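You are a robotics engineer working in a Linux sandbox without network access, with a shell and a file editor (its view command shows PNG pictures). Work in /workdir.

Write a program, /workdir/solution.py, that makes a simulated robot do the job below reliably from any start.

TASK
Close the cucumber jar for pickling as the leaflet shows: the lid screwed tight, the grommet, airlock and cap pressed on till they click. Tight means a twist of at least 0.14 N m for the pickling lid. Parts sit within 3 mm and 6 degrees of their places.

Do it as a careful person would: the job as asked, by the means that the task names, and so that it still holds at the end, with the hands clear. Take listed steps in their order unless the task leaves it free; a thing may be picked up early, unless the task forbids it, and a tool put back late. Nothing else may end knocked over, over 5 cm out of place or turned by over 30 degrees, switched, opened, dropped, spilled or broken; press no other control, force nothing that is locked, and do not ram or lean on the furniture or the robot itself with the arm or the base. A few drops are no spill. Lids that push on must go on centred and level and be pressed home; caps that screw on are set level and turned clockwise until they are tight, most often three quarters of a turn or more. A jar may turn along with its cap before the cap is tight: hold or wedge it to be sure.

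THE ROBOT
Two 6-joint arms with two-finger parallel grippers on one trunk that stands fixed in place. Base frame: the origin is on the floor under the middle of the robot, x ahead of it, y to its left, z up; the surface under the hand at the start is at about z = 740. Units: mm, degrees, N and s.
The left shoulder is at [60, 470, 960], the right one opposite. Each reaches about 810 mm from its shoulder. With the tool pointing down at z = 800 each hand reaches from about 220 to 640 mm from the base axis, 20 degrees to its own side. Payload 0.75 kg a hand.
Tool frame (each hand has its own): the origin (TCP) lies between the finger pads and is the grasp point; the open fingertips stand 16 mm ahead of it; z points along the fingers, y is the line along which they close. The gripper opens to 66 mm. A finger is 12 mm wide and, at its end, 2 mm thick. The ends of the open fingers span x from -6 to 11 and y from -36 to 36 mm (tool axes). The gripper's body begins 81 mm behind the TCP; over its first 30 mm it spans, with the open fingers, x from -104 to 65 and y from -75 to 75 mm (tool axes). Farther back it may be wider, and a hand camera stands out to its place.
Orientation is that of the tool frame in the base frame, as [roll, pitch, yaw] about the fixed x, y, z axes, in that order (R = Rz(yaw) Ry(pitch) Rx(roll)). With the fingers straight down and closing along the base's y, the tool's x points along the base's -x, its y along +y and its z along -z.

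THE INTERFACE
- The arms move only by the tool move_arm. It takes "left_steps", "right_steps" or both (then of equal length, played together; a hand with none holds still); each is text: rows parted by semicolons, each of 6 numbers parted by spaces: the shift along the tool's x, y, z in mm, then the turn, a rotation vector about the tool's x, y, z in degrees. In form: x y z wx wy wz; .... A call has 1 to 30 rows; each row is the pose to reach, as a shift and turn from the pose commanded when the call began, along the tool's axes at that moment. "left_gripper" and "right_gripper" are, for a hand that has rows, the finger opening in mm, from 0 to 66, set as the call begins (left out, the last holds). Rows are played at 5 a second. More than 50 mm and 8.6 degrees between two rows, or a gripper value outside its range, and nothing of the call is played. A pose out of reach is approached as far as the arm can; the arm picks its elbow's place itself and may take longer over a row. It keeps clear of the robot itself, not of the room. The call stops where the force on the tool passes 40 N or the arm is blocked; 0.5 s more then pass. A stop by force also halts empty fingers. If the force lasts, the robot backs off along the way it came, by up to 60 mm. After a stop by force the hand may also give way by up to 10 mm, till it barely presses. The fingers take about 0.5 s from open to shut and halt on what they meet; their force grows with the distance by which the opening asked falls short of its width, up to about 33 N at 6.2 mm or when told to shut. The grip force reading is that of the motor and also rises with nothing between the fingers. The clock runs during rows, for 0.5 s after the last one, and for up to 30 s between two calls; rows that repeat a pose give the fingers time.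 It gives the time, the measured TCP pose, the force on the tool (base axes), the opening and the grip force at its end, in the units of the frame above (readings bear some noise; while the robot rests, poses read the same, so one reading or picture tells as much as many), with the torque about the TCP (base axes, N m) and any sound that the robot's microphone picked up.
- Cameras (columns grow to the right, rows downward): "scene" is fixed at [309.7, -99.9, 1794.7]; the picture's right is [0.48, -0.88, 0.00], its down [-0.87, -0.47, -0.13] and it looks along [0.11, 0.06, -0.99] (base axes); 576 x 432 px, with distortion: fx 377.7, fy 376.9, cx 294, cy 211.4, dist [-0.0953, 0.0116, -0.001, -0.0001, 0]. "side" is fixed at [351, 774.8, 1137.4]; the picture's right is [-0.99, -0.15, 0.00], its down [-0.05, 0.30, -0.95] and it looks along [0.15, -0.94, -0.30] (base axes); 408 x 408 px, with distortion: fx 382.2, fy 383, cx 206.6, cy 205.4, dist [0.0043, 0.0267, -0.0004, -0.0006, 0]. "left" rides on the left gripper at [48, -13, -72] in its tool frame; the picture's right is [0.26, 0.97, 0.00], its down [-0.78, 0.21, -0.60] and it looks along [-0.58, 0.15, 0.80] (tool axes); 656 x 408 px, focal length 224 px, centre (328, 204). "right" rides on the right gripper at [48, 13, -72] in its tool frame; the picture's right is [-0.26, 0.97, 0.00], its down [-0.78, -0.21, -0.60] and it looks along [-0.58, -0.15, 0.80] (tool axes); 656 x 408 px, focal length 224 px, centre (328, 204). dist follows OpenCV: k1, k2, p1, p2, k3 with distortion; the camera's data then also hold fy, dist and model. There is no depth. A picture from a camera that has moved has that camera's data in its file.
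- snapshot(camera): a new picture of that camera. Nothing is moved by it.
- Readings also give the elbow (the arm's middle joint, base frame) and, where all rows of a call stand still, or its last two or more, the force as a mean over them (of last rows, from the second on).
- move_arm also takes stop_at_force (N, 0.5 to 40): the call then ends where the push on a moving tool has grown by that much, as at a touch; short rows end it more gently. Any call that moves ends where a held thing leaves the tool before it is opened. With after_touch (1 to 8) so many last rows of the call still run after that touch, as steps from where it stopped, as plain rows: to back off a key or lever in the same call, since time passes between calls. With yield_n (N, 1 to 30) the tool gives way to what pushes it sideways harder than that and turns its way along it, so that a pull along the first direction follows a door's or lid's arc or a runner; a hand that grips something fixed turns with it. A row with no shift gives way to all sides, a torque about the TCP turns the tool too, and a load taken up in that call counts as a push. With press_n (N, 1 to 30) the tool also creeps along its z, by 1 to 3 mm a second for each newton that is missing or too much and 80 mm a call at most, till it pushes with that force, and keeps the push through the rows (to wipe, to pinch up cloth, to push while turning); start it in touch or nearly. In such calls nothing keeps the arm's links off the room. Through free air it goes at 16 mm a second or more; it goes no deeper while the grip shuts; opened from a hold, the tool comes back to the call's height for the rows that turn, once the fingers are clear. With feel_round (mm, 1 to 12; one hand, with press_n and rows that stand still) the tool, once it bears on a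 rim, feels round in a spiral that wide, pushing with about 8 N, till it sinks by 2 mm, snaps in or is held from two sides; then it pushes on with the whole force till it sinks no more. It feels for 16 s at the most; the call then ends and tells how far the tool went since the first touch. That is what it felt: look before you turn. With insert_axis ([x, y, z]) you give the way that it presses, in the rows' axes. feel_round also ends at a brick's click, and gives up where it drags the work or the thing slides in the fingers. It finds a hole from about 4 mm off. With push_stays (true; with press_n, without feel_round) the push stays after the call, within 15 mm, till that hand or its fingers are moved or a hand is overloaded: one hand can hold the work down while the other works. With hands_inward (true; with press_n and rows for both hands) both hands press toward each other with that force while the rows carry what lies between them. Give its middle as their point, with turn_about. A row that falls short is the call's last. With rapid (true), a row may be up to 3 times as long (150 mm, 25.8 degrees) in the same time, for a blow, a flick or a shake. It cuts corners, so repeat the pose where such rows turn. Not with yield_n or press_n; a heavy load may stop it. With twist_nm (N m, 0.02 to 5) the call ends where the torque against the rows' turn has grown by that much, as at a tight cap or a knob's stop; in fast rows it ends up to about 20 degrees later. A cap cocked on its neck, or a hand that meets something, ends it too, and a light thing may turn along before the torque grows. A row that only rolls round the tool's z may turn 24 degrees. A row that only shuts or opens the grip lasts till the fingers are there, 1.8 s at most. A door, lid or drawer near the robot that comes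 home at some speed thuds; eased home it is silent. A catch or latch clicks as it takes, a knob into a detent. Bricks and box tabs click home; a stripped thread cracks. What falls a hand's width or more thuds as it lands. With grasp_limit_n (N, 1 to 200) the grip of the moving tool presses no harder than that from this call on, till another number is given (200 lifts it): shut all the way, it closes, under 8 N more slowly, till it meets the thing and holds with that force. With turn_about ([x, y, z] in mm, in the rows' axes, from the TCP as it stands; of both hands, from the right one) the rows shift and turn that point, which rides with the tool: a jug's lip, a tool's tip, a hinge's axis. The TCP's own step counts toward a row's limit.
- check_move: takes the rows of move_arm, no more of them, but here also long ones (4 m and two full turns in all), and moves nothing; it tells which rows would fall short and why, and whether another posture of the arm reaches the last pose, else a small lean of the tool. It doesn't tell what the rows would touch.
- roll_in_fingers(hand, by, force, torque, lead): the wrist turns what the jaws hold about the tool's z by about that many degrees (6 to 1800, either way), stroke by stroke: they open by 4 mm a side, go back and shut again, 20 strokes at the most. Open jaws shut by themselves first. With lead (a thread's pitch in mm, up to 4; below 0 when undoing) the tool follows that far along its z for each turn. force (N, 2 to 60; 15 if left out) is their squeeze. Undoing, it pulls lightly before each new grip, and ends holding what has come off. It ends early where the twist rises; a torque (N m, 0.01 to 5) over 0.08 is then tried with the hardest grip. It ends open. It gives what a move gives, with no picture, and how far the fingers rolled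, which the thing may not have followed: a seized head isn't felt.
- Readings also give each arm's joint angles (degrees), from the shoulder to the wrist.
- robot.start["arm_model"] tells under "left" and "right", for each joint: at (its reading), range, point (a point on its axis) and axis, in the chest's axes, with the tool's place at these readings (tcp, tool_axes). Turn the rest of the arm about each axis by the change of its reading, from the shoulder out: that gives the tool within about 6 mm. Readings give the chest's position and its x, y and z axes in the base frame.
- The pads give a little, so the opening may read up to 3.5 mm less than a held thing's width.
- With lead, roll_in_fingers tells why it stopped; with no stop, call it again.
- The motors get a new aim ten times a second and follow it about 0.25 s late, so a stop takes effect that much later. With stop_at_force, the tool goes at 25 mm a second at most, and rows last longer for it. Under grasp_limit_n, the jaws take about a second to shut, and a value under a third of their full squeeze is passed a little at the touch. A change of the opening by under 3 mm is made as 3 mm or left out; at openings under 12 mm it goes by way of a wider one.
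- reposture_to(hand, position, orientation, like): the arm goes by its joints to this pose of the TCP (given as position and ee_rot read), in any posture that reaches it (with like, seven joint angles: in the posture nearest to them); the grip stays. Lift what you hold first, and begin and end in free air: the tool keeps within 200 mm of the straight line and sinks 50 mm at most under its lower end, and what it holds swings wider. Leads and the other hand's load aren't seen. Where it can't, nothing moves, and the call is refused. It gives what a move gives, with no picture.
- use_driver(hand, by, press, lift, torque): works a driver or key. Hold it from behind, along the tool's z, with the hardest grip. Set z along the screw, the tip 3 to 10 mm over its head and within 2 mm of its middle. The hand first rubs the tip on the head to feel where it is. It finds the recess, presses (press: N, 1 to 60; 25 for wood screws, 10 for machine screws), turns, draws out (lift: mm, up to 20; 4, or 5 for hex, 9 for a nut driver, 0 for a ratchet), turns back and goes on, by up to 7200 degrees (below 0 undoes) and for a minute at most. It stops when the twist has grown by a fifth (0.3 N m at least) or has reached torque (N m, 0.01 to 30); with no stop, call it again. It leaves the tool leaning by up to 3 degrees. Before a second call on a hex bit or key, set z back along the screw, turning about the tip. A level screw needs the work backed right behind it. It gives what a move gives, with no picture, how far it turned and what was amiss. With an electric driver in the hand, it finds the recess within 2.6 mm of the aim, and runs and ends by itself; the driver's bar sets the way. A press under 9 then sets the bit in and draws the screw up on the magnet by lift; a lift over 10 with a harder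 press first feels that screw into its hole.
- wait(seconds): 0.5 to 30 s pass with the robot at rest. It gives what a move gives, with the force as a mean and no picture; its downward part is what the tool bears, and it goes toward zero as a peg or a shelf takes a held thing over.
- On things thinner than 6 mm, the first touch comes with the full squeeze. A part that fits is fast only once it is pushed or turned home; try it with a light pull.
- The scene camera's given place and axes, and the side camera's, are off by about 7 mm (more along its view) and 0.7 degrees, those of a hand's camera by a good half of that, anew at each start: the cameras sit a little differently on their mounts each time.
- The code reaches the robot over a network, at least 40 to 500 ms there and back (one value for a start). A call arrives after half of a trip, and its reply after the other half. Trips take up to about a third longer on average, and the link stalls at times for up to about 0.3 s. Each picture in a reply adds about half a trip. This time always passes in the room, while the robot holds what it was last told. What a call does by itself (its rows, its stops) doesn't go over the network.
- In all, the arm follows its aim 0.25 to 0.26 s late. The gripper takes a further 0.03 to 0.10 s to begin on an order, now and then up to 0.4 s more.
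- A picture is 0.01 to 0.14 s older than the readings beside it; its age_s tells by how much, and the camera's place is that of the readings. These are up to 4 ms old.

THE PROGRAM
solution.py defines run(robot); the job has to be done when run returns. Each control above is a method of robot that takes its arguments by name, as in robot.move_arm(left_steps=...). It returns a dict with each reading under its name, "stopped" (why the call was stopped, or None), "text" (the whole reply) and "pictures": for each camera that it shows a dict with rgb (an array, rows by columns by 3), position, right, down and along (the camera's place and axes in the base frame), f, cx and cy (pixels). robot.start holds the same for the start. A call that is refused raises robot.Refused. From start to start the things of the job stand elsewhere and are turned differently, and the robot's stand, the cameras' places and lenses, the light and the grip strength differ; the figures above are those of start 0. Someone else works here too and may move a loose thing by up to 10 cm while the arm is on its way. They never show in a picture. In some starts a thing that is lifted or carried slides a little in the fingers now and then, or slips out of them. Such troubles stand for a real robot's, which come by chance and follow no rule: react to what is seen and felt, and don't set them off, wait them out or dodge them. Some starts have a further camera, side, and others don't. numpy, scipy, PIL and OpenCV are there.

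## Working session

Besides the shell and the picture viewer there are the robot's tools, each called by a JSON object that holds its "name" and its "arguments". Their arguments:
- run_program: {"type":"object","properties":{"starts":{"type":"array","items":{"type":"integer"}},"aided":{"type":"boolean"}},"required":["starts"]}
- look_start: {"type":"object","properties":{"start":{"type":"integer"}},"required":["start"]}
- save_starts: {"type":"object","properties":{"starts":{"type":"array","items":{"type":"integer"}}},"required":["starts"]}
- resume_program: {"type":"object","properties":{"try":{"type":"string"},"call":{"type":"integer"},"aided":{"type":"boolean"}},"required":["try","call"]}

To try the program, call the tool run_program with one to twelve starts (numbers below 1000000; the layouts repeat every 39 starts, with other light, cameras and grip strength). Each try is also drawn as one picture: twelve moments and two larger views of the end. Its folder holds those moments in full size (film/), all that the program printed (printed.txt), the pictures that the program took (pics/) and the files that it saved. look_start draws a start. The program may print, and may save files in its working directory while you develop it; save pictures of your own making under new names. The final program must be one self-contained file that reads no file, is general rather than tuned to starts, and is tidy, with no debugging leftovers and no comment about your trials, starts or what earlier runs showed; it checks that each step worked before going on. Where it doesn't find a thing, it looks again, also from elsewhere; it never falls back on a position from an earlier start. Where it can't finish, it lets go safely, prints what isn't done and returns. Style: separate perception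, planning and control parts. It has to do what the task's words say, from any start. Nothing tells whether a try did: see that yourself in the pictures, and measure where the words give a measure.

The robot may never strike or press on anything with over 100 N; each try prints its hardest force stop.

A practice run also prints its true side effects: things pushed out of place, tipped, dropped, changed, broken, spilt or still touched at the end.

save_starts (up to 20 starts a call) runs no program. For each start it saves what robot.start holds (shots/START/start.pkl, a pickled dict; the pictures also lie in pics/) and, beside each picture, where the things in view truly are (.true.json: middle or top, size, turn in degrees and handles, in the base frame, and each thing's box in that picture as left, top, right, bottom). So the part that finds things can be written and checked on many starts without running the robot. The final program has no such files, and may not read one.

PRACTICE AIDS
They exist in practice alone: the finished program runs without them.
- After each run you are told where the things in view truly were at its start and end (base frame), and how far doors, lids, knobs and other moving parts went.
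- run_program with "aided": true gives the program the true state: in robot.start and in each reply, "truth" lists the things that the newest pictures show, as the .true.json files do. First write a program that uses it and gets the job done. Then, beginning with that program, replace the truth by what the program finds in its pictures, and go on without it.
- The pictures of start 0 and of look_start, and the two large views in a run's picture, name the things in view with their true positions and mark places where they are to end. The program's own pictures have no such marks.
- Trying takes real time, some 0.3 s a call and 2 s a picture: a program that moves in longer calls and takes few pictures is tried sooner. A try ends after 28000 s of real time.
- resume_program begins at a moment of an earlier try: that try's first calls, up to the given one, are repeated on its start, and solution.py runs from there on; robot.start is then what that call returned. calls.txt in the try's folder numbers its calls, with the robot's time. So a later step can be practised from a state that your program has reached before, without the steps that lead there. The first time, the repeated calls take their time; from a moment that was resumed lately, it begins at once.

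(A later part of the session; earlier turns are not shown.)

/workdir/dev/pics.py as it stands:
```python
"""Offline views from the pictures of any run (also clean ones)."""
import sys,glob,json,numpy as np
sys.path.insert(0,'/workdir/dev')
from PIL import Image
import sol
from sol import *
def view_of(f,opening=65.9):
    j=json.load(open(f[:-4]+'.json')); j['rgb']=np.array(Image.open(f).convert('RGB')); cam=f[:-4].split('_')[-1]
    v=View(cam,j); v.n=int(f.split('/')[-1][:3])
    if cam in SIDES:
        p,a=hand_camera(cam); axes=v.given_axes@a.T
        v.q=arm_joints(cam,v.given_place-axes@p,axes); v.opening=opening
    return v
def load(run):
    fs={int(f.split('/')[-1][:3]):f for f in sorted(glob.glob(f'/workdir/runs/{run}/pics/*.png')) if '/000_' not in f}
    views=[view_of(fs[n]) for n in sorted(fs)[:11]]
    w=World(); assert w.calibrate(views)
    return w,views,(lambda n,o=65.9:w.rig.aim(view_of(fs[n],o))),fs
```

```bash
cd /workdir && cat dev/src/45_skills*
```

```text
# Poses of the left hand for looking round: TCP, heading, tilt and sideways lean.
SURVEY = (((260, 200, 1060), 0, -5, 0), ((430, 190, 1050), 25, -12, -14),
          ((440, 300, 1040), 10, -6, 14), ((380, 400, 1050), 85, 12, 10),
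          ((290, 300, 1070), 55, -15, -14))
PARKED = ((300, 540, 1110), 10, 0, 0)
MID_TABLE = np.array([380.0, 0.0, 0.0])


def posture(side, tcp, heading, tilt, lean, lift=0.0):
    s = SIDES[side]
    axes = hand_axes(s * heading, tilt) @ about(0, s * lean)
    return arm_joints(side, np.array(tcp) * [1.0, -s, 1.0] + lift * UP, axes)


class Skills:
    """Looking, carrying and feeling, with one arm at a time while the other one is parked."""

    def __init__(self, robot):
        self.body, self.world = Body(robot), World()
        self.planner, self.rig = Planner(self.world), self.world.rig
        self.views = {}            # the newest view of each camera
        self.working = None        # the arm that is not parked
        self.hold = None           # the stance in which a part is held

    # ---- Moving

    @property
    def arm(self):
        return self.body.arms[self.working]

    def load_of(self, side):
        """The part in a hand, in its tool frame."""
        return self.hold.held if self.hold and self.hold.side == side else None

    @property
    def load(self):
        return self.load_of(self.working)

    def tool(self):
        return self.rig.tool(self.working, self.arm.q)

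    def feel(self):
        """Checks after a move that the load is still held and that the arm has met nothing."""
        if self.hold and self.body.arms[self.hold.side].opening < SHUT:
            side = self.hold.side
            lost = self.hold.held.carried(*self.rig.tool(side, self.body.arms[side].q))
            self.hold = None
            if not self.world.over_jar(lost):
                self.world.put(table_poses(lost.shape, lost.shape.leans, lost.middle)[0])
            raise Trouble(f"the {lost.shape.name} has slipped out of the fingers")
        if self.body.leaning:
            raise Trouble("the arm has touched something")

    def go(self, side, q, opening=None):
        """Moves an arm on a clear way to these joint angles; an empty hand takes this opening."""
        if side != self.working:
            self.park()
        self.working = side
        opening = None if self.load else opening
        width = max(opening or 0, self.arm.opening)
        path = self.planner.route(side, self.arm.q, q, width, self.load)
        if not path:
            self.back_off()
            path = self.planner.route(side, self.arm.q, q, width, self.load)
        if not path:
            raise Trouble("there is no clear way for the arm")
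        self.body.travel({side: path}, opening)
        self.feel()

    def park(self):
        if self.working:
            self.go(self.working, posture(self.working, *PARKED))
        self.working = None

    def slide(self, stance, thing, end):
        """Moves the tool straight up or down to a height over its stance on a thing."""
        start = self.offset(stance, thing, stance.pinch)[2]
        rises = np.linspace(start, end, int(abs(end - start) / 20) + 2)[1:]
        self.body.travel({stance.side: self.planner.joints(stance, thing, rises)})
        self.feel()

    def back_off(self):
        """Takes the working hand up and away from whatever it is at, empty fingers opened."""
        if not self.working:
            return
        self.body.relax(self.working)
        if not self.load and self.arm.squeeze > 1.5:
            self.body.grip(self.working, min(self.arm.opening + 12, WIDE_OPEN))
        tcp, axes = self.tool()
        for way in (UP, -axes[:, 2]):
            path = self.rig.joints(self.working, tcp + np.outer([20, 40, 60], way), axes)
            if np.isfinite(awkwardness(path)).all() and np.abs(path - self.arm.q).max() < 40:
                self.body.travel({self.working: path})
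                return

    def offset(self, stance, thing, point):
        """How far a point of the tool is from where the stance on the thing has it."""
        return -self.body.miss(stance.side, self.planner.joints(stance, thing), point)

    def step(self, stance, thing, point, height, **options):
        """One short move of a point of the tool toward a height over its place."""
        self.body.nudge(stance.side, self.planner.joints(stance, thing, height), point, **options)
        self.feel()
        return self.offset(stance, thing, point)

    def centre(self, stance, thing, point, height):
        for _ in range(8):
            if level_length(self.offset(stance, thing, point)) < 0.7:
                return
            self.step(stance, thing, point, height)

    def feel_down(self, stance, thing, point, lowest, gate=-np.inf):
        """Lowers a point of the tool toward its place; tells whether it came to bear on something.

        The gate is the height of a narrow opening: there it is centred anew and goes in gently.
        """
        offset, free, patience = self.offset(stance, thing, point), self.arm.force[2], 6
        for _ in range(40):
            height = offset[2]
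            if height < lowest:
                break
            gap = height - gate
            if -1 < gap < 6 and level_length(offset) > 1 and patience:
                stride, patience = min(0.4, gap - 2), patience - 1
            else:
                stride = np.clip((min(gap, height) if gap > -4 else height) - 4.5, 3.5, 12)
            offset = self.step(stance, thing, point, max(height - stride, lowest - 1.5))
            stuck = height - offset[2] < 0.5 * stride
            if self.body.slipping or self.arm.force[2] > max(free, 1) + (2.5 if stuck else 6):
                return True
            if not stuck or stride < 1:
                free = max(free, self.arm.force[2])
        return False

    # ---- Looking

    def view(self, camera):
        self.views[camera] = self.rig.aim(self.body.picture(camera))
        return self.views[camera]

    def survey(self):
        """Looks round with both hands, calibrates the arms and finds what is on the table."""
        world, views = self.world, []
        for lift in (0.0, 50.0):
            for pose in SURVEY + (PARKED,):
                self.body.travel({side: [posture(side, *pose, lift)] for side in SIDES})
                views += map(self.body.picture, ["scene"] if pose is PARKED else SIDES)
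            world.hands = [side for side in SIDES if not dazzled(taken_by(side, views))]
            views = [view for view in views if view.camera in world.hands + ["scene"]]
            if world.calibrate(views):
                break
        else:
            raise Trouble("too few parts are in sight to calibrate the cameras")
        self.views = {view.camera: view for view in views}
        for shape in (JAR,) + PARTS:
            if shape not in world.things:
                if thing := world.search(table_poses(shape, shape.leans[:1]), views):
                    world.put(thing)
        found = find_leaflet(self.views["scene"], world.others()), find_block(views, world.others())
        world.obstacles = list(filter(None, found))

    def look_round(self, views):
        """Yields these views, and then more and more of them from all over the table."""
        if views:
            yield views
        sides = [side for side in self.world.hands if not self.load_of(side)]
        for side, pose in product(sorted(sides, key=lambda side: side != self.working), SURVEY):
            options = np.array([posture(side, *pose, lift) for lift in (0.0, 40.0, 80.0)])
            options = options[np.isfinite(awkwardness(options))]
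            options = options[self.planner.clearance(side, options, WIDE_OPEN) > 25]
            if len(options):
                self.go(side, options[0], WIDE_OPEN)
                views = views + [self.view(side)]
                if len(views) > 1:
                    yield views
        self.park()
        yield [self.view("scene")] + views

    def sweep(self, poses, first_views):
        """Yields where a part in one of these poses seems to be, no place more than twice."""
        offered = []
        for views in self.look_round(first_views):
            if thing := self.world.search(poses, views, offered):
                offered.append(thing.middle)
                yield thing

    def look(self, thing, side=None, q=None, opening=None, slants=HIGH):
        """A view of a thing from a hand near these joint angles, or near where it is."""
        side, q = side or self.working, self.arm.q if q is None else q
        load = self.load_of(side)
        width = self.body.arms[side].opening if load or not opening else opening
        q = self.planner.outlook(self.views[side], q, thing, width, load, slants)
        self.go(side, q, opening)
        return self.view(side)

    def look_down(self, thing):
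        """A view of a thing from straight above, from an empty hand if one gets there."""
        top = max(other.hull()[..., 2].max() for other in [thing, *self.world.others()]
                  if level_length(other.middle - thing.middle) < 60)
        options = []
        for side, inward in product(self.world.hands, (0.0, 0.2, 0.4, 0.7)):
            load = self.load_of(side)
            height = top + 70 + (load.shape.height / 2 if load else 0)
            point = (1 - inward) * thing.middle * LEVEL + inward * MID_TABLE + height * UP
            cost, q = self.planner.over(side, point, load)
            cost += 3 * (side != self.working) + 15 * bool(load) + 60 * inward
            options.append((cost, side, q))
        cost, side, q = min(options, key=lambda option: option[0])
        if not np.isfinite(cost):
            raise Trouble(f"neither hand gets over the {thing.shape.name}")
        return self.look(thing, side, q, WIDE_OPEN, STEEP)

    def measure(self, shape, view):
        """Finds a part on the table anew in a close view, which also refines the calibration."""
        world, known = self.world, self.world.things[shape]
        fits = world.fit_either_way([view], known, spread_of(4, 1, 0, 4 * known.lying), 0.15)
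        if not (fits and (fit := fits[0]).good):
            return False
        if np.linalg.norm(fit.thing.foot - known.foot) > 3:
            world.put(fit.thing)
        world.sight(view, list(world.marks), 1.5)
        world.adjust([view])
        known = world.things[shape] if shape in world.marks else fit.thing
        fit = world.fit(view, known, spread_of(2, 0.5, 0, 2 * known.lying))
        if fit and fit.good:
            world.things[shape] = fit.thing
        return True

    def track(self, view, doubt=3.0, shape=None):
        """Finds the jar anew in a view, by its anchor or this part.

        Tells whether that was seen, or gives None where too much of it is hidden to tell.
        """
        known = self.world.things[shape or self.world.anchor]
        fit = self.world.fit(view, known, spread_of(doubt, 0.7), self.load)
        if not (fit and fit.good):
            return False if fit and fit.visible > 0.4 else None
        hazy = known.shape is JAR and self.load
        if not hazy or level_length(fit.thing.foot - known.foot) > 4:
            self.world.move_stack(fit.thing)
        return True

    def find_jar(self):
        """Looks at the jar from above, after searching the table for it if it has been moved."""
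        world = self.world
        if JAR in world.things and self.track(self.look_down(world.things[world.anchor]), 4):
            return
        shape = LID if LID in world.stack else JAR
        height = world.things[LID].foot[2] if shape is LID else TABLE_Z
        for thing in self.sweep([Thing(shape, height * UP)], []):
            world.move_stack(thing)
            if self.track(self.look_down(world.things[world.anchor]), 5):
                return
        raise Trouble("the jar is nowhere to be seen")

    def find(self, shape):
        """Finds a part on the table however it lies, looking first where it last was.

        A poor likeness counts only if the whole table shows no better one.
        """
        world, fits = self.world, []
        views = [self.look_down(world.things[shape])] if shape in world.things else []
        for thing in self.sweep(table_poses(shape, shape.leans), views):
            world.put(thing)
            close = [self.look_down(thing), self.look(thing, slants=OBLIQUE)]
            if fit := world.identify(thing, close):
                fits.append(fit)
                if fit.support > 0.7:
                    break
        if not fits:
            world.remove(shape)
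            raise Trouble(f"the {shape.name} is nowhere to be seen")
        world.put(max(fits, key=lambda fit: fit.support).thing)

    def watch_load(self, view, closely=False):
        """Looks at the part in hand and takes note if it has slid between the fingers.

        Only a close watch heeds small shifts, and a part that the grip has put out of shape.
        """
        tcp, axes = self.tool()
        expected = self.load.carried(tcp, axes)
        squashed = max(2 * self.hold.grip.radius - self.arm.opening - 1, 0)
        if expected.shape is GROMMET and not closely:
            return

        def fitted(doubt):
            pinch = tcp + axes @ self.hold.pinch
            return fit_outline(view, expected, spread_in_grip(expected, pinch, axes[:, 1], doubt))

        still = fitted(0.4)
        moved = still if still.support > 0.88 else max(fitted(2.0), fitted(6.0), key=Fit.merit)
        slid = (np.linalg.norm(moved.thing.foot - expected.foot) > 2 + squashed
                or angle_between(moved.thing.axis, expected.axis) > 3 + squashed)
        if slid and moved.good and moved.support > max(0.72, still.support + 0.1):
            self.hold = replace(self.hold, held=moved.thing.seen_from(tcp, axes))
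        elif closely and still.support > 0.7:
            self.hold = replace(self.hold, held=still.thing.seen_from(tcp, axes))
        elif still.support < 0.45 and still.visible > 0.3 and expected.shape is not GROMMET:
            raise Trouble(f"the {expected.shape.name} is no longer in the fingers as it was taken")

    # ---- Handling

    def close_on(self, stance, thing):
        grip = stance.grip
        for _ in range(5):
            offset = self.step(stance, thing, stance.pinch, 0.0, height_weight=1.5)
            if np.linalg.norm(offset) < 1.5 or self.arm.force[2] > 10:
                break
        if np.linalg.norm(offset) > 5:
            raise Trouble(f"the fingers do not get round the {thing.shape.name}")
        self.body.grip(stance.side, 0, 4 if grip.force > 8 else 9, grasp_limit_n=grip.force)
        give = 11 if thing.shape is GROMMET else 7
        if not -give < self.arm.opening - 2 * grip.radius < 2.5:
            raise Trouble(f"the fingers did not close on the {thing.shape.name}")

    def grasp(self, stance, thing):
        """Shuts the fingers on a part, which then counts as held and centred between them."""
        self.close_on(stance, thing)
        held, height = thing.seen_from(*self.tool()), stance.grip.height
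        axis = unit(held.axis * [1, 0, 1])
        held = Thing(thing.shape, held.at(height) * [1, 0, 1] - height * axis, axis)
        self.hold = replace(stance, held=held)
        self.world.remove(thing.shape)

    def pick(self, stance):
        """Takes a part from where it lies and lifts it."""
        shape, side, world = stance.held.shape, stance.side, self.world
        known = world.things[shape]
        hover = self.planner.joints(stance, known, HOVER)
        view = self.look(known, side, hover, stance.grip.opening)
        seen, thing = self.measure(shape, view), world.things[shape]
        if (not seen or level_length(thing.middle - known.middle) > 20
                or angle_between(thing.axis, known.axis) > 20):
            raise Trouble(f"the {shape.name} is not where it was")
        hover = self.planner.joints(stance, thing, HOVER)
        if not np.abs(hover - self.arm.q).max() < 2:
            self.go(side, hover)
        self.slide(stance, thing, 7)
        fit = world.fit(self.view(side), thing, spread_of(1.5, 0.7, 0, 1.5 * thing.lying))
        if not (fit and fit.good):
            raise Trouble(f"the {shape.name} is not between the fingers")
        self.grasp(stance, fit.thing)
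        self.slide(stance, fit.thing, HOVER)
        self.watch_load(self.view(side))

    def let_go(self, stance, thing, rise):
        """Opens the fingers from a part that rests in this pose, and takes the hand up."""
        self.hold = None
        self.body.grip(stance.side, stance.grip.opening)
        if self.arm.opening < stance.grip.opening - 4:
            self.body.grip(stance.side, stance.grip.opening, 4)
        if self.arm.opening < stance.grip.opening - 4:     # wedged in an opening
            self.body.grip(stance.side, max(self.arm.opening - 4, 0))
        self.world.put(thing)
        self.slide(stance, thing, rise)

    def set_down(self, rest, doubt=0.0):
        """Leaves the part in hand on the table; doubt is how much lower it may hang than known."""
        rise = max(HOVER, doubt + 25)
        stance = self.planner.headed(self.hold, rest, rise)
        if not np.isfinite(stance.cost):
            raise Trouble(f"the {rest.shape.name} cannot be set down there")
        self.go(stance.side, self.planner.joints(stance, rest, rise))
        self.slide(stance, rest, doubt + 6)
        self.feel_down(stance, rest, stance.pinch, -5.0)
        self.body.relax(stance.side)
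        self.let_go(stance, rest.moved(self.offset(stance, rest, stance.pinch) * LEVEL), rise)

    def put_aside(self):
        """Sets the part in hand down wherever that is easiest, however it hangs in the fingers."""
        shape = self.hold.held.shape
        doubt = 0.8 * shape.height
        rests = self.planner.rests(shape, lying=True)
        if not rests:
            raise Trouble(f"there is no room to set the {shape.name} down")
        costs = [self.planner.headed(self.hold, rest, doubt + 25).cost + 50 * rest.lying
                 for rest in rests]
        self.set_down(rests[np.argmin(costs)], doubt)
```

```bash
cd /workdir && ls runs/061_start259 && cat runs/061_start259/printed.txt && cat dev/x211.py && cat dev/x74.py && cat dev/dbg.py | head -120
```

```text
calls.txt
film
film.png
pics
printed.txt
solution.py
press: in place
weight: in place
lid: tight, with a twist of 0.64 N m read at the wrist
lid: in place
grommet: in place
airlock: in place
float: in place
cap: the cap did not click
cap: the cap did not click
cap: the cap did not click
cap: the cap did not click
cap: the cap did not click
cap: the cap did not click
cap: the cap did not click
cap: the cap did not click
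Stopped: the cap is not in place after 8 attempts. Not done: cap.
def run(robot):
    import glob,json
    from PIL import Image
    def view_of(f):
        j=json.load(open(f[:-4]+'.json')); j['rgb']=np.array(Image.open(f).convert('RGB')); cam=f[:-4].split('_')[-1]; v=View(cam,j)
        if cam in SIDES:
            p,a=hand_camera(cam); axes=v.given_axes@a.T; v.q=arm_joints(cam,v.given_place-axes@p,axes); v.opening=65.9
        return v
    r=begin(robot); job=Job(r); w=job.world
    fs=[f for f in sorted(glob.glob('/workdir/runs/054_start211/pics/*.png')) if '/000_' not in f]
    views=[view_of(f) for f in fs[:11]]; w.calibrate(views); job.views={v.camera:v for v in views}; DBG['on']=1
    for s in (JAR,AIRLOCK,GROMMET): w.put(w.search(table_poses(s,s.leans[:1]),views))
    w.obstacles=list(filter(None,(find_leaflet(job.views['scene'],w.others()),find_block(views,w.others()))))
    for s in (PRESS,WEIGHT,LID,GROMMET):
        w.put(Thing(s,w.things[JAR].foot*LEVEL+(TABLE_Z+SEATS[s].home)*UP)); w.stack.append(s)
    job.working='right'; job.body.clicks=1
    try:
        job.recover(AIRLOCK)
        for s in (AIRLOCK,FLOAT,CAP): job.place(s); print(s.name,'done')
        job.withdraw()
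    except Exception: log('CRASH',_tb.format_exc()); raise
def run(robot):
    r=begin(robot); job,_=restore('040_start74/ck_cap'); r.n=0
    for a in job.body.arms.values(): a.read(robot.start); a.restart()
    job.working='right'; w=job.world
    w.put(Thing(CAP,w.things[LID].foot*LEVEL+1000.5*UP)); w.stack.append(CAP)
    try:
        job.inspect(CAP,True)
        thing=w.things[CAP]
        s=job.reach_for(CAP); job.close_on(s,thing); thing=thing.moved(job.offset(s,thing,s.pinch))
        side=job.working
        for h in (2,4,5,6,6.5): 
            if job.step(s,thing,s.pinch,h,height_weight=1.5)[2]>5.5: break
        job.body.grip(side,None,6)
        job.feel_down(s,thing,s.pinch,0.0,8.0)
        job.body.relax(side); job.let_go(s,w.things[CAP],30)
        job.press_home(CAP); log('CLICKS',job.body.clicks)
        if not job.clicked(CAP):
            s=job.planner.pressing(thing,side); thing=w.things[CAP]
            job.slide(s,thing,11); job.feel_down(s,thing,s.pinch,-7.,1.); q=job.arm.q
            for push in (40,55,70,0):
                if job.clicked(CAP): break
                log('PUSH',push); job.body.bear(side,[q]*3,push,s.pinch)
            job.body.relax(side); job.slide(s,thing,35); log('CLICKS',job.body.clicks)
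    except Exception: log('CRASH',_tb.format_exc())
import os as _os, time as _time, traceback as _tb
NAME={'jar':'cucumber jar','press':'pickle press','weight':'pickling weight','lid':'pickling lid','grommet':'grommet','airlock':'airlock','float':'airlock float','cap':'airlock cap','block':'airlock block'}
DBG=dict(t=0,pic=0,ims={},robot=None)
def log(*a): print('%3d %5.1f'%(DBG['robot'].n,DBG['t']),*a,file=DBG['f'],flush=True)
def _wrap(cls,name,after=None,before=None):
    f=getattr(cls,name)
    def g(*a,**k):
        if before: before(*a,**k)
        r=f(*a,**k)
        if after: after(r,*a,**k)
        return r
    setattr(cls,name,g)
def tilt_of(h): return np.degrees(np.arctan2(-h.axis[0],-h.axis[2]))
def _sent(st,b,commands,opening=None,**k):
    r=DBG['robot'].last; DBG['t']=r['time_s']; side=list(commands)[0]; a=b.arms[side]; p=arm_chain(side,a.q)[2]
    ex={k:str(v)[:90] for k,v in r.items() if k in('heard','stopped') and v is not None}
    log('  mv',side[0],len(commands[side]),'p',p.round(1),'F',a.force.round(1),'tz',a.torque[2],'g',a.opening,a.squeeze,{k:v for k,v in k.items() if not k.endswith(('steps','gripper','_n'))} or '',ex or '')
_wrap(Body,'send',_sent)
_fit=fit_outline
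def fit_outline(view,guess,spread,cover=()):
    f=_fit(view,guess,spread,cover)
    if getattr(view,'n',0) and view.pixel_size(guess.middle)<1.0:
        d=f.thing.foot-guess.foot
        if _sys._getframe(2).f_code.co_name!='sight' and not {'identify','agreed_pose'}&set((_sys._getframe(2).f_code.co_name,_sys._getframe(3).f_code.co_name,_sys._getframe(1).f_code.co_name)): log('    fit p%d'%view.n,guess.shape.name,'%.2f/%.2f/%.2f'%(f.support,f.visible,f.colour),'d',d.round(1),'%.1f deg'%angle_between(f.thing.axis,guess.axis),'foot',f.thing.foot.round(1),'' if f.good else 'BAD')
        im=DBG['ims'].setdefault(view.n,{}); DBG['ims'].pop(view.n-40,0); im[guess.shape.name]=(view.project(outline(f.thing,view.place,4*view.pixel_size(guess.middle))[0]),f.good)
        out=np.clip(255*(view.image/255)**.8,0,255).astype(np.uint8)[:,:,::-1].copy()
        for uv,good in im.values():
            for x,y in np.round(uv).astype(int):
                if 0<=x<out.shape[1] and 0<=y<out.shape[0]: out[y,x]=(255,0,255) if good else (0,0,255)
        cv2.putText(out,str(view.n),(3,14),0,.5,(255,255,0),1); cv2.imwrite('p%03d.png'%view.n,out)
    return f
def _pic(v,b,c):
    if DBG.get('on'): v.n=DBG['robot'].n; cv2.imwrite('p%03d.png'%v.n,np.clip(v.image,0,255).astype(np.uint8)[:,:,::-1])
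_wrap(Body,'picture',_pic)
_wrap(Skills,'survey',lambda r,j:(DBG.update(on=1),log('SURVEY',*['%s %s'%(k.name,t.middle[:2].round()) for k,t in j.world.things.items()])))
_wrap(Skills,'pick',None,lambda j,s:log('PICK',s.held.shape.name,s.side,'tilt %.0f head %.0f cost %.1f'%(tilt_of(s.held),s.heading,s.cost),j.world.things[s.held.shape].middle.round(1)))
_wrap(Skills,'grasp',lambda r,j,s,t:log('HELD',(j.load.foot-s.held.foot).round(1),j.load.axis))
_wrap(Skills,'watch_load',lambda r,j,v,**k:j.hold is DBG['h'] or log('SLID',(j.load.foot-DBG['h'].held.foot).round(1),'%.1f deg'%angle_between(j.load.axis,DBG['h'].held.axis)),lambda j,v,**k:DBG.update(h=j.hold))
for _n in ('sweep','find','find_jar','set_down','centre','put_aside','back_off'): _wrap(Skills,_n,None,lambda *a,_n=_n,**k:log(_n.upper()))
for _n in ('insert','screw','press_home','inspect','find_on_jar','leave'): _wrap(Job,_n,None,lambda *a,_n=_n,**k:log(_n.upper()))
_wrap(Job,'stray',lambda r,j,s:(log('STRAY %.1f'%r,(j.world.things[s].foot-j.world.things[JAR].foot)[:2].round(1))))
_wrap(Job,'lower',lambda r,*a:log('LOWERED',r))
_wrap(Job,'place',None,lambda j,s:checkpoint(j,s.name))
_wrap(World,'identify',lambda r,w,t,v:log('IDENT',t.shape.name,len(v),t.middle.round(),r and ('sup %.2f lean %.0f head %.0f'%(r.support,angle_between(r.thing.axis,UP),bearing(r.thing.axis)),r.thing.middle.round(1))))
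_ap=agreed_pose
def agreed_pose(v,s):
    t=_ap(v,s); log('AGREED',t and (t.foot.round(1),'%.1f deg'%angle_between(t.axis,UP))); return t
def _tr(s,*a): log('TROUBLE',*a)
Trouble.__init__=_tr
def truth(*names):
    T=DBG['robot'].snapshot(camera='scene').get('truth') or []
    log('TRUTH',*['%s %s %s yaw %s tilt %s |'%(n,t['centre'],t['foot_top_z'],t['yaw'],t['tilt']) for n in names for t in T if t['name']==NAME[n]])
class _P(_pk.Pickler):
    def persistent_id(s,o):
        if isinstance(o,Shape): return o.name
        if isinstance(o,Recorder): return 'ROBOT'
    def reducer_override(s,o):
        if isinstance(o,type) and globals().get(o.__name__) is o and o.__module__==Job.__module__: return eval,('__import__("builtins")._G["%s"]'%o.__name__,)
        if isinstance(o,View): return _pk.copyreg._reconstructor if 0 else __import__('copyreg')._reconstructor,(View,object,None),{**o.__dict__,'image':None if o.image is None else np.zeros(o.image.shape[:2]+(0,),np.uint8),'free':None,'cache':{}}
        return NotImplemented
class _U(_pk.Unpickler):
    def persistent_load(s,n): return DBG['robot'] if n=='ROBOT' else globals()[n.upper()]
__import__('builtins')._G=globals()
def checkpoint(job,tag,extra=None):
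    n=DBG['robot'].n; log('CHECKPOINT',tag,'call',n)
    with open('ck_%s.pkl'%tag,'wb') as f: _P(f).dump((job,extra,n))
def restore(path):
    job,extra,DBG['robot'].n=_U(open('/workdir/runs/'+path+'.pkl','rb')).load(); DBG['on']=1
    for a in job.body.arms.values(): a.__dict__.setdefault('mounts',[a.__dict__.get('mount')]*9)
    return job,extra
def begin(robot):
    DBG['f']=open('log.txt','w'); DBG['robot']=Recorder(robot); return DBG['robot']
_wrap(Skills,'step',lambda r,*a,**k:log('    off',r.round(1)))
_wrap(Job,'swing',lambda r,j,*a,**k:log('    swung',r[0].round(0),j.arm.torque[2]))
_wrap(Planner,'stroke',lambda r,*a:log('STROKE',r[0].side,'tilt %.0f head %.0f cost %.1f'%(tilt_of(r[0].held),r[0].heading,r[0].cost),r[1]))
_run=run
def run(robot):
    try: _run(begin(robot))
    except Exception: log('CRASH',_tb.format_exc()); raise
    log('END rss',__import__('resource').getrusage(0).ru_maxrss//1024,'cpu %.0f'%_time.process_time())
```

```bash
cd /workdir && awk '{ $0=substr($0,1,150); print }' runs/061_start259/calls.txt | sed -n '380,470p' | cut -c1-130; wc -l runs/061_start259/calls.txt; cat dev/rec.py
```

```text
380 609.8 s move_arm
381 610.9 s move_arm
382 612.0 s move_arm
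383 613.3 s move_arm
384 614.5 s move_arm
385 615.8 s move_arm
386 616.3 s snapshot
387 617.9 s move_arm
388 619.2 s move_arm
389 620.6 s move_arm
390 621.2 s snapshot
391 626.5 s move_arm
392 630.0 s move_arm
393 630.5 s snapshot
394 632.2 s move_arm
395 633.4 s move_arm
396 634.7 s move_arm
397 635.9 s move_arm
398 637.0 s move_arm
399 638.1 s move_arm
400 639.3 s move_arm
401 640.4 s move_arm
402 641.6 s move_arm
403 642.7 s move_arm
404 644.2 s move_arm
405 645.7 s move_arm
406 647.3 s move_arm
407 648.8 s move_arm
408 650.4 s move_arm
409 651.9 s move_arm
410 653.4 s move_arm
411 655.0 s move_arm
412 656.5 s move_arm
413 658.5 s move_arm
414 659.8 s move_arm
415 661.2 s move_arm
416 662.5 s move_arm
417 664.0 s move_arm
418 665.7 s move_arm
419 666.2 s snapshot
420 668.0 s move_arm
421 668.5 s snapshot
422 669.8 s move_arm
423 670.4 s snapshot
424 673.5 s move_arm
425 674.0 s snapshot
426 675.9 s move_arm
427 677.0 s move_arm
428 678.3 s move_arm
429 679.5 s move_arm
430 680.6 s move_arm
431 681.7 s move_arm
432 682.8 s move_arm
433 683.9 s move_arm
434 685.1 s move_arm
435 686.3 s move_arm
436 687.4 s move_arm
437 688.6 s move_arm
438 690.1 s move_arm
439 691.6 s move_arm
440 693.2 s move_arm
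441 694.8 s move_arm
442 696.3 s move_arm
443 697.8 s move_arm
444 699.3 s move_arm
445 700.9 s move_arm
446 702.4 s move_arm
447 704.0 s move_arm
448 705.1 s move_arm
449 706.5 s move_arm
450 707.8 s move_arm
451 709.2 s move_arm
452 710.7 s move_arm
453 712.3 s move_arm
454 712.9 s snapshot
455 714.7 s move_arm
456 715.2 s snapshot
457 716.6 s move_arm
458 717.0 s snapshot
459 720.7 s move_arm
460 721.2 s snapshot
461 723.2 s move_arm
462 724.5 s move_arm
463 725.6 s move_arm
464 726.8 s move_arm
465 727.9 s move_arm
466 729.0 s move_arm
467 730.3 s move_arm
468 731.8 s move_arm
469 733.3 s move_arm
470 734.9 s move_arm
637 runs/061_start259/calls.txt
import pickle as _pk, sys as _sys
np.set_printoptions(precision=2, suppress=True, linewidth=170)
class Recorder:
    """Writes every call and reply to rec.pkl (a stream of pickles)."""
    def __init__(s, robot):
        s._r=robot; s.start=robot.start; s.Refused=robot.Refused; s.f=open('rec.pkl','wb'); s.n=0; s.last=robot.start; s.put('start',{},robot.start)
    def put(s,name,kw,r):
        r=dict(r); r['pictures']={k:dict(p,rgb=cv2.imencode('.png',p['rgb'],[cv2.IMWRITE_PNG_COMPRESSION,1])[1]) for k,p in (r.get('pictures') or {}).items()}
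        _pk.dump((name,kw,r),s.f); s.f.flush()
    def __getattr__(s,name):
        def call(**kw):
            r=getattr(s._r,name)(**kw); s.n+=1; s.put(name,kw,r); s.last=r; return r
        return call
```

```bash
cd /workdir && cat dev/build.py && cat /tmp/t2.py && python3 /tmp/t2.py 061_start259 380 680 | cut -c1-170
```

```text
"""build.py [extra.py ...]: concatenates dev/src/*.py (+ dev extras) into solution.py; always writes dev/sol.py (clean)."""
import sys,glob
src='\n\n'.join(open(f).read().rstrip('\n')+'\n' for f in sorted(glob.glob('dev/src/*.py')))
open('dev/sol.py','w').write(src)
if sys.argv[1:]!=['lib']:
    for e in sys.argv[1:]: src+='\n\n'+open('dev/'+e).read()
    open('solution.py','w').write(src); compile(src,'solution.py','exec')
print(len(src.splitlines()),'lines')
import sys; sys.path.insert(0,'/workdir/dev')
from pics import *
np.set_printoptions(precision=1,suppress=True)
run=sys.argv[1]
fs=[f for f in sorted(glob.glob(f'/workdir/runs/{run}/pics/*.png')) if '/000_' not in f]
snaps=[l.split() for l in open(f'/workdir/runs/{run}/calls.txt') if 'snapshot' in l]
print(len(fs),len(snaps))
for f,s in zip(fs,snaps):
    j=json.load(open(f[:-4]+'.json')); v=view_of(f)
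    if v.q is None: continue
    tcp=arm_chain(v.camera,v.q)[2]
    if int(sys.argv[2])<=float(s[1])<=int(sys.argv[3]): print(f.split('/')[-1],'call',s[0],'t',s[1],'tcp',tcp.round(),'q',v.q.round())
107 107
275_right.png call 237 t 385.9 tcp [535. -54. 814.] q [ 46.  48.  69. -30.  36.  50.]
277_right.png call 239 t 389.9 tcp [ 461.   53. 1050.] q [52. 41. 38.  0. 63. -0.]
280_right.png call 242 t 393.8 tcp [509.  54. 957.] q [49. 51. 36.  3. 56. -5.]
292_right.png call 253 t 406.8 tcp [ 513.   35. 1011.] q [47. 49. 30.  5. 65. -6.]
295_left.png call 256 t 416.0 tcp [517.  68. 980.] q [43. 41. 44. -5. 75. -1.]
309_left.png call 269 t 432.8 tcp [524.  67. 978.] q [43. 44. 40. -5. 78. -1.]
313_right.png call 272 t 454.2 tcp [ 622. -331.  825.] q [13. 56. 44.  2. 80. -5.]
316_right.png call 275 t 458.0 tcp [ 624. -331.  774.] q [13. 61. 45.  2. 74. -3.]
320_right.png call 279 t 463.1 tcp [ 623. -331.  821.] q [13. 57. 44.  2. 79. -3.]
330_right.png call 288 t 477.6 tcp [354. -71. 827.] q [44. 56. 51. 26. 98. 38.]
332_right.png call 290 t 480.1 tcp [353. -71. 775.] q [44. 62. 50. 26. 95. 36.]
337_right.png call 295 t 486.7 tcp [354. -74. 818.] q [43. 57. 51. 26. 98. 38.]
339_right.png call 297 t 490.6 tcp [ 511.  -44. 1064.] q [43. 39. 35.  1. 77.  0.]
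342_right.png call 300 t 494.5 tcp [ 513.   53. 1023.] q [ 51.  38.  57. -15.  32.  18.]
359_right.png call 316 t 512.7 tcp [512.  51. 999.] q [ 51.  37.  66. -21.  21.  23.]
370_right.png call 326 t 527.4 tcp [ 513.   28. 1085.] q [49. 43. 29. -6. 63.  7.]
372_right.png call 328 t 534.6 tcp [ 478. -154.  851.] q [ 49.  45.  66. -33.  78. 111.]
375_right.png call 331 t 538.3 tcp [ 478. -135.  791.] q [ 53.  61.  53. -43.  86. 117.]
379_right.png call 335 t 543.8 tcp [ 477. -134.  838.] q [ 54.  57.  53. -43.  90. 114.]
381_right.png call 337 t 549.3 tcp [ 434.   49. 1076.] q [55. 42. 29. -1. 75.  2.]
384_right.png call 340 t 553.5 tcp [ 510.   50. 1061.] q [48. 42. 37.  3. 53. -5.]
397_right.png call 352 t 566.9 tcp [ 509.   49. 1040.] q [48. 41. 44.  4. 48. -5.]
401_right.png call 356 t 571.7 tcp [ 480.   60. 1085.] q [51. 39. 39.  2. 54. -2.]
403_right.png call 358 t 578.9 tcp [ 471. -309.  823.] q [ 15.  54.  58.  15. 106.  16.]
405_right.png call 360 t 581.1 tcp [ 462. -311.  767.] q [ 15.  60.  58.  15. 101.  15.]
410_right.png call 364 t 587.0 tcp [ 466. -310.  813.] q [ 15.  55.  58.  15. 106.  16.]
412_right.png call 366 t 593.1 tcp [ 534.   39. 1045.] q [ 42.  35.  64.  49.  22. 125.]
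415_right.png call 369 t 597.0 tcp [ 509.   48. 1029.] q [ 47.  47.  33.   8.  60. 168.]
433_right.png call 386 t 616.3 tcp [ 508.   47. 1023.] q [ 47.  44.  40.   9.  54. 167.]
437_right.png call 390 t 621.2 tcp [ 510.   27. 1052.] q [ 45.  42.  37.  10.  60. 165.]
440_left.png call 393 t 630.5 tcp [ 471.   96. 1081.] q [45. 24. 57. -6. 74.  1.]
467_left.png call 419 t 666.2 tcp [ 489.   96. 1080.] q [42. 36. 35. -3. 91. -6.]
469_left.png call 421 t 668.5 tcp [ 532.   74. 1079.] q [40. 35. 40. -1. 74. -8.]
471_left.png call 423 t 670.4 tcp [ 532.   74. 1079.] q [40. 35. 39. -1. 74. -8.]
473_left.png call 425 t 674.0 tcp [ 532.   75. 1079.] q [40. 35. 39. -2. 74. -8.]
```

```bash
cd /workdir && grep -h "heard" runs/0[3-6]*/log.txt | sed -e 's/.*heard/heard/' | cut -c1-110 | sort | uniq -c | sort -rn | head -30; grep -n "pop" runs/*/log.txt | cut -c1-220 | head -30
```

```text
    241 heard': 'snap'}
      9 heard': 'snap, pop'}
      8 heard': 'pop'}
      7 heard': 'thud'}
runs/019_start12/log.txt:376:269 334.1   mv r 4 p [ 389.8  -46.2 1027.9] lead [ -6.3  -5.4 -53.5] F [-1.9 -3.7 31.1] [0.   0.05 0.04] g 6.7 0.3  {'heard': 'pop', 'stops so far': '1, the hardest at 40 N'}
runs/019_start4/log.txt:362:260 354.7   mv r 4 p [ 353.1  -90.1 1032.9] lead [ -1.   -2.9 -37.4] F [ 2.5  3.6 28.9] [-0.21  0.17 -0.06] g 6.1 0.0  {'heard': 'pop', 'stops so far': '1, the hardest at 40 N'}
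runs/020_start6/log.txt:425:277 381.6   mv r 2 p [ 563.6 -115.3  804.3] F [-1.8 -0.9  0.2] tz -0.05 g 12.0 0.2  {'heard': 'pop'}
runs/026_start21/log.txt:471:277 514.6   mv l 3 p [ 535.3  201.7 1041.2] F [-5.1  3.4 -2.2] tz 0.03 g 22.2 7.9  {'heard': 'pop'}
runs/027_start25/log.txt:566:348 515.2   mv r 3 p [ 507.7   49.5 1090.4] F [-5.4 -5.9 -2. ] tz 0.02 g 25.0 0.1  {'heard': 'pop'}
runs/029_start36/log.txt:366:223 332.1   mv r 2 p [393.2 -84.9 994.6] F [-2.2 -2.5  3.1] tz 0.01 g 32.6 32.1  {'heard': 'pop'}
runs/029_start38/log.txt:540:334 561.1   mv r 4 p [ 421.8 -184.9 1028.8] F [-0.9 -0.2 23. ] tz 0.04 g 7.0 0.3  {'heard': 'snap, pop'}
runs/030_start40/log.txt:644:384 557.1   mv r 4 p [ 406.9 -164.2 1029.5] F [ 1.1  1.6 24.7] tz -0.02 g 6.3 0.0  {'heard': 'snap, pop'}
runs/030_start43/log.txt:538:313 421.1   mv r 2 p [ 350.1  -90.2 1025.1] F [ 1.1 -1.3  3.7] tz -0.05 g 39.9 8.3  {'heard': 'pop'}
runs/036_start1016/log.txt:507:296 401.8   mv l 3 p [504.4 -76.2 987.1] F [ 4.3 -5.   0.1] tz -0.02 g 33.0 31.9  {'heard': 'pop'}
runs/036_start1016/log.txt:606:351 474.0   mv r 2 p [ 504.1  -77.5 1026.7] F [4.6 4.2 4.6] tz -0.03 g 39.3 8.9  {'heard': 'pop'}
runs/038_start64/log.txt:739:454 660.8   mv r 2 p [ 513.4   49.1 1026.7] F [5.2 5.2 3.7] tz 0.03 g 39.2 9.5  {'heard': 'pop'}
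runs/038_start64/log.txt:791:485 698.0   mv l 4 p [ 521.7   66.4 1023. ] F [-0.3  1.9 14.3] tz -0.08 g 5.6 0.1  {'heard': 'snap, pop'}
runs/039_start61/log.txt:610:376 607.6   mv r 4 p [ 358.8 -216.6 1031.6] F [-3.  -1.9 19.6] tz 0.04 g 6.5 0.3  {'heard': 'snap, pop'}
runs/039_start64/log.txt:493:310 437.9   mv r 3 p [512.5  49.7 997.1] F [-1.7 -1.5 -1.9] tz 0.06 g 32.7 33.2  {'heard': 'pop'}
runs/039_start64/log.txt:653:407 572.2   mv l 4 p [ 522.6   67.  1022.5] F [ 1.2 -0.7 17.2] tz -0.05 g 6.3 0.1  {'heard': 'snap, pop'}
runs/039_start69/log.txt:447:275 443.9   mv l 2 p [ 270.1 -147.3  994.7] F [ 2.2 -6.9  2.4] tz 0.0 g 31.5 33.6  {'heard': 'pop'}
runs/039_start71/log.txt:587:352 505.6   mv r 4 p [ 475.6  -44.  1027.8] F [-1.7 -2.2 21. ] tz 0.0 g 5.7 0.1  {'heard': 'snap, pop'}
runs/040_start74/log.txt:734:431 756.3   mv r 4 p [ 471.6 -104.5 1033.1] F [ 3.1  2.7 20.6] tz 0.0 g 5.0 0.2  {'heard': 'snap, pop'}
runs/048_start85/log.txt:761:464 826.4   mv r 4 p [ 542.6  -58.3 1028.7] F [-0.4  0.9 23.9] tz 0.0 g 5.2 0.0  {'heard': 'snap, pop'}
runs/050_start93/log.txt:499:298 475.6   mv r 3 p [ 352.1  -53.6 1028.6] F [ 0.1 -1.2  0.4] tz 0.01 g 6.3 0.1  {'heard': 'pop'}
runs/050_start98/log.txt:564:329 470.7   mv r 3 p [ 451.8  -86.2 1030.4] F [1.8 2.4 2.2] tz -0.04 g 6.1 0.0  {'heard': 'pop'}
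runs/052_start110/log.txt:585:358 628.2   mv r 4 p [ 472.9  -44.4 1027.8] F [ 4.7  3.6 21.2] tz -0.01 g 5.1 0.5  {'heard': 'snap, pop'}
runs/055_start211/log.txt:199:119 558.9   mv r 4 p [ 241.2  -11.1 1028.3] F [ 0.1 -2.  23.4] tz -0.02 g 5.9 0.2  {'heard': 'snap, pop'}
```

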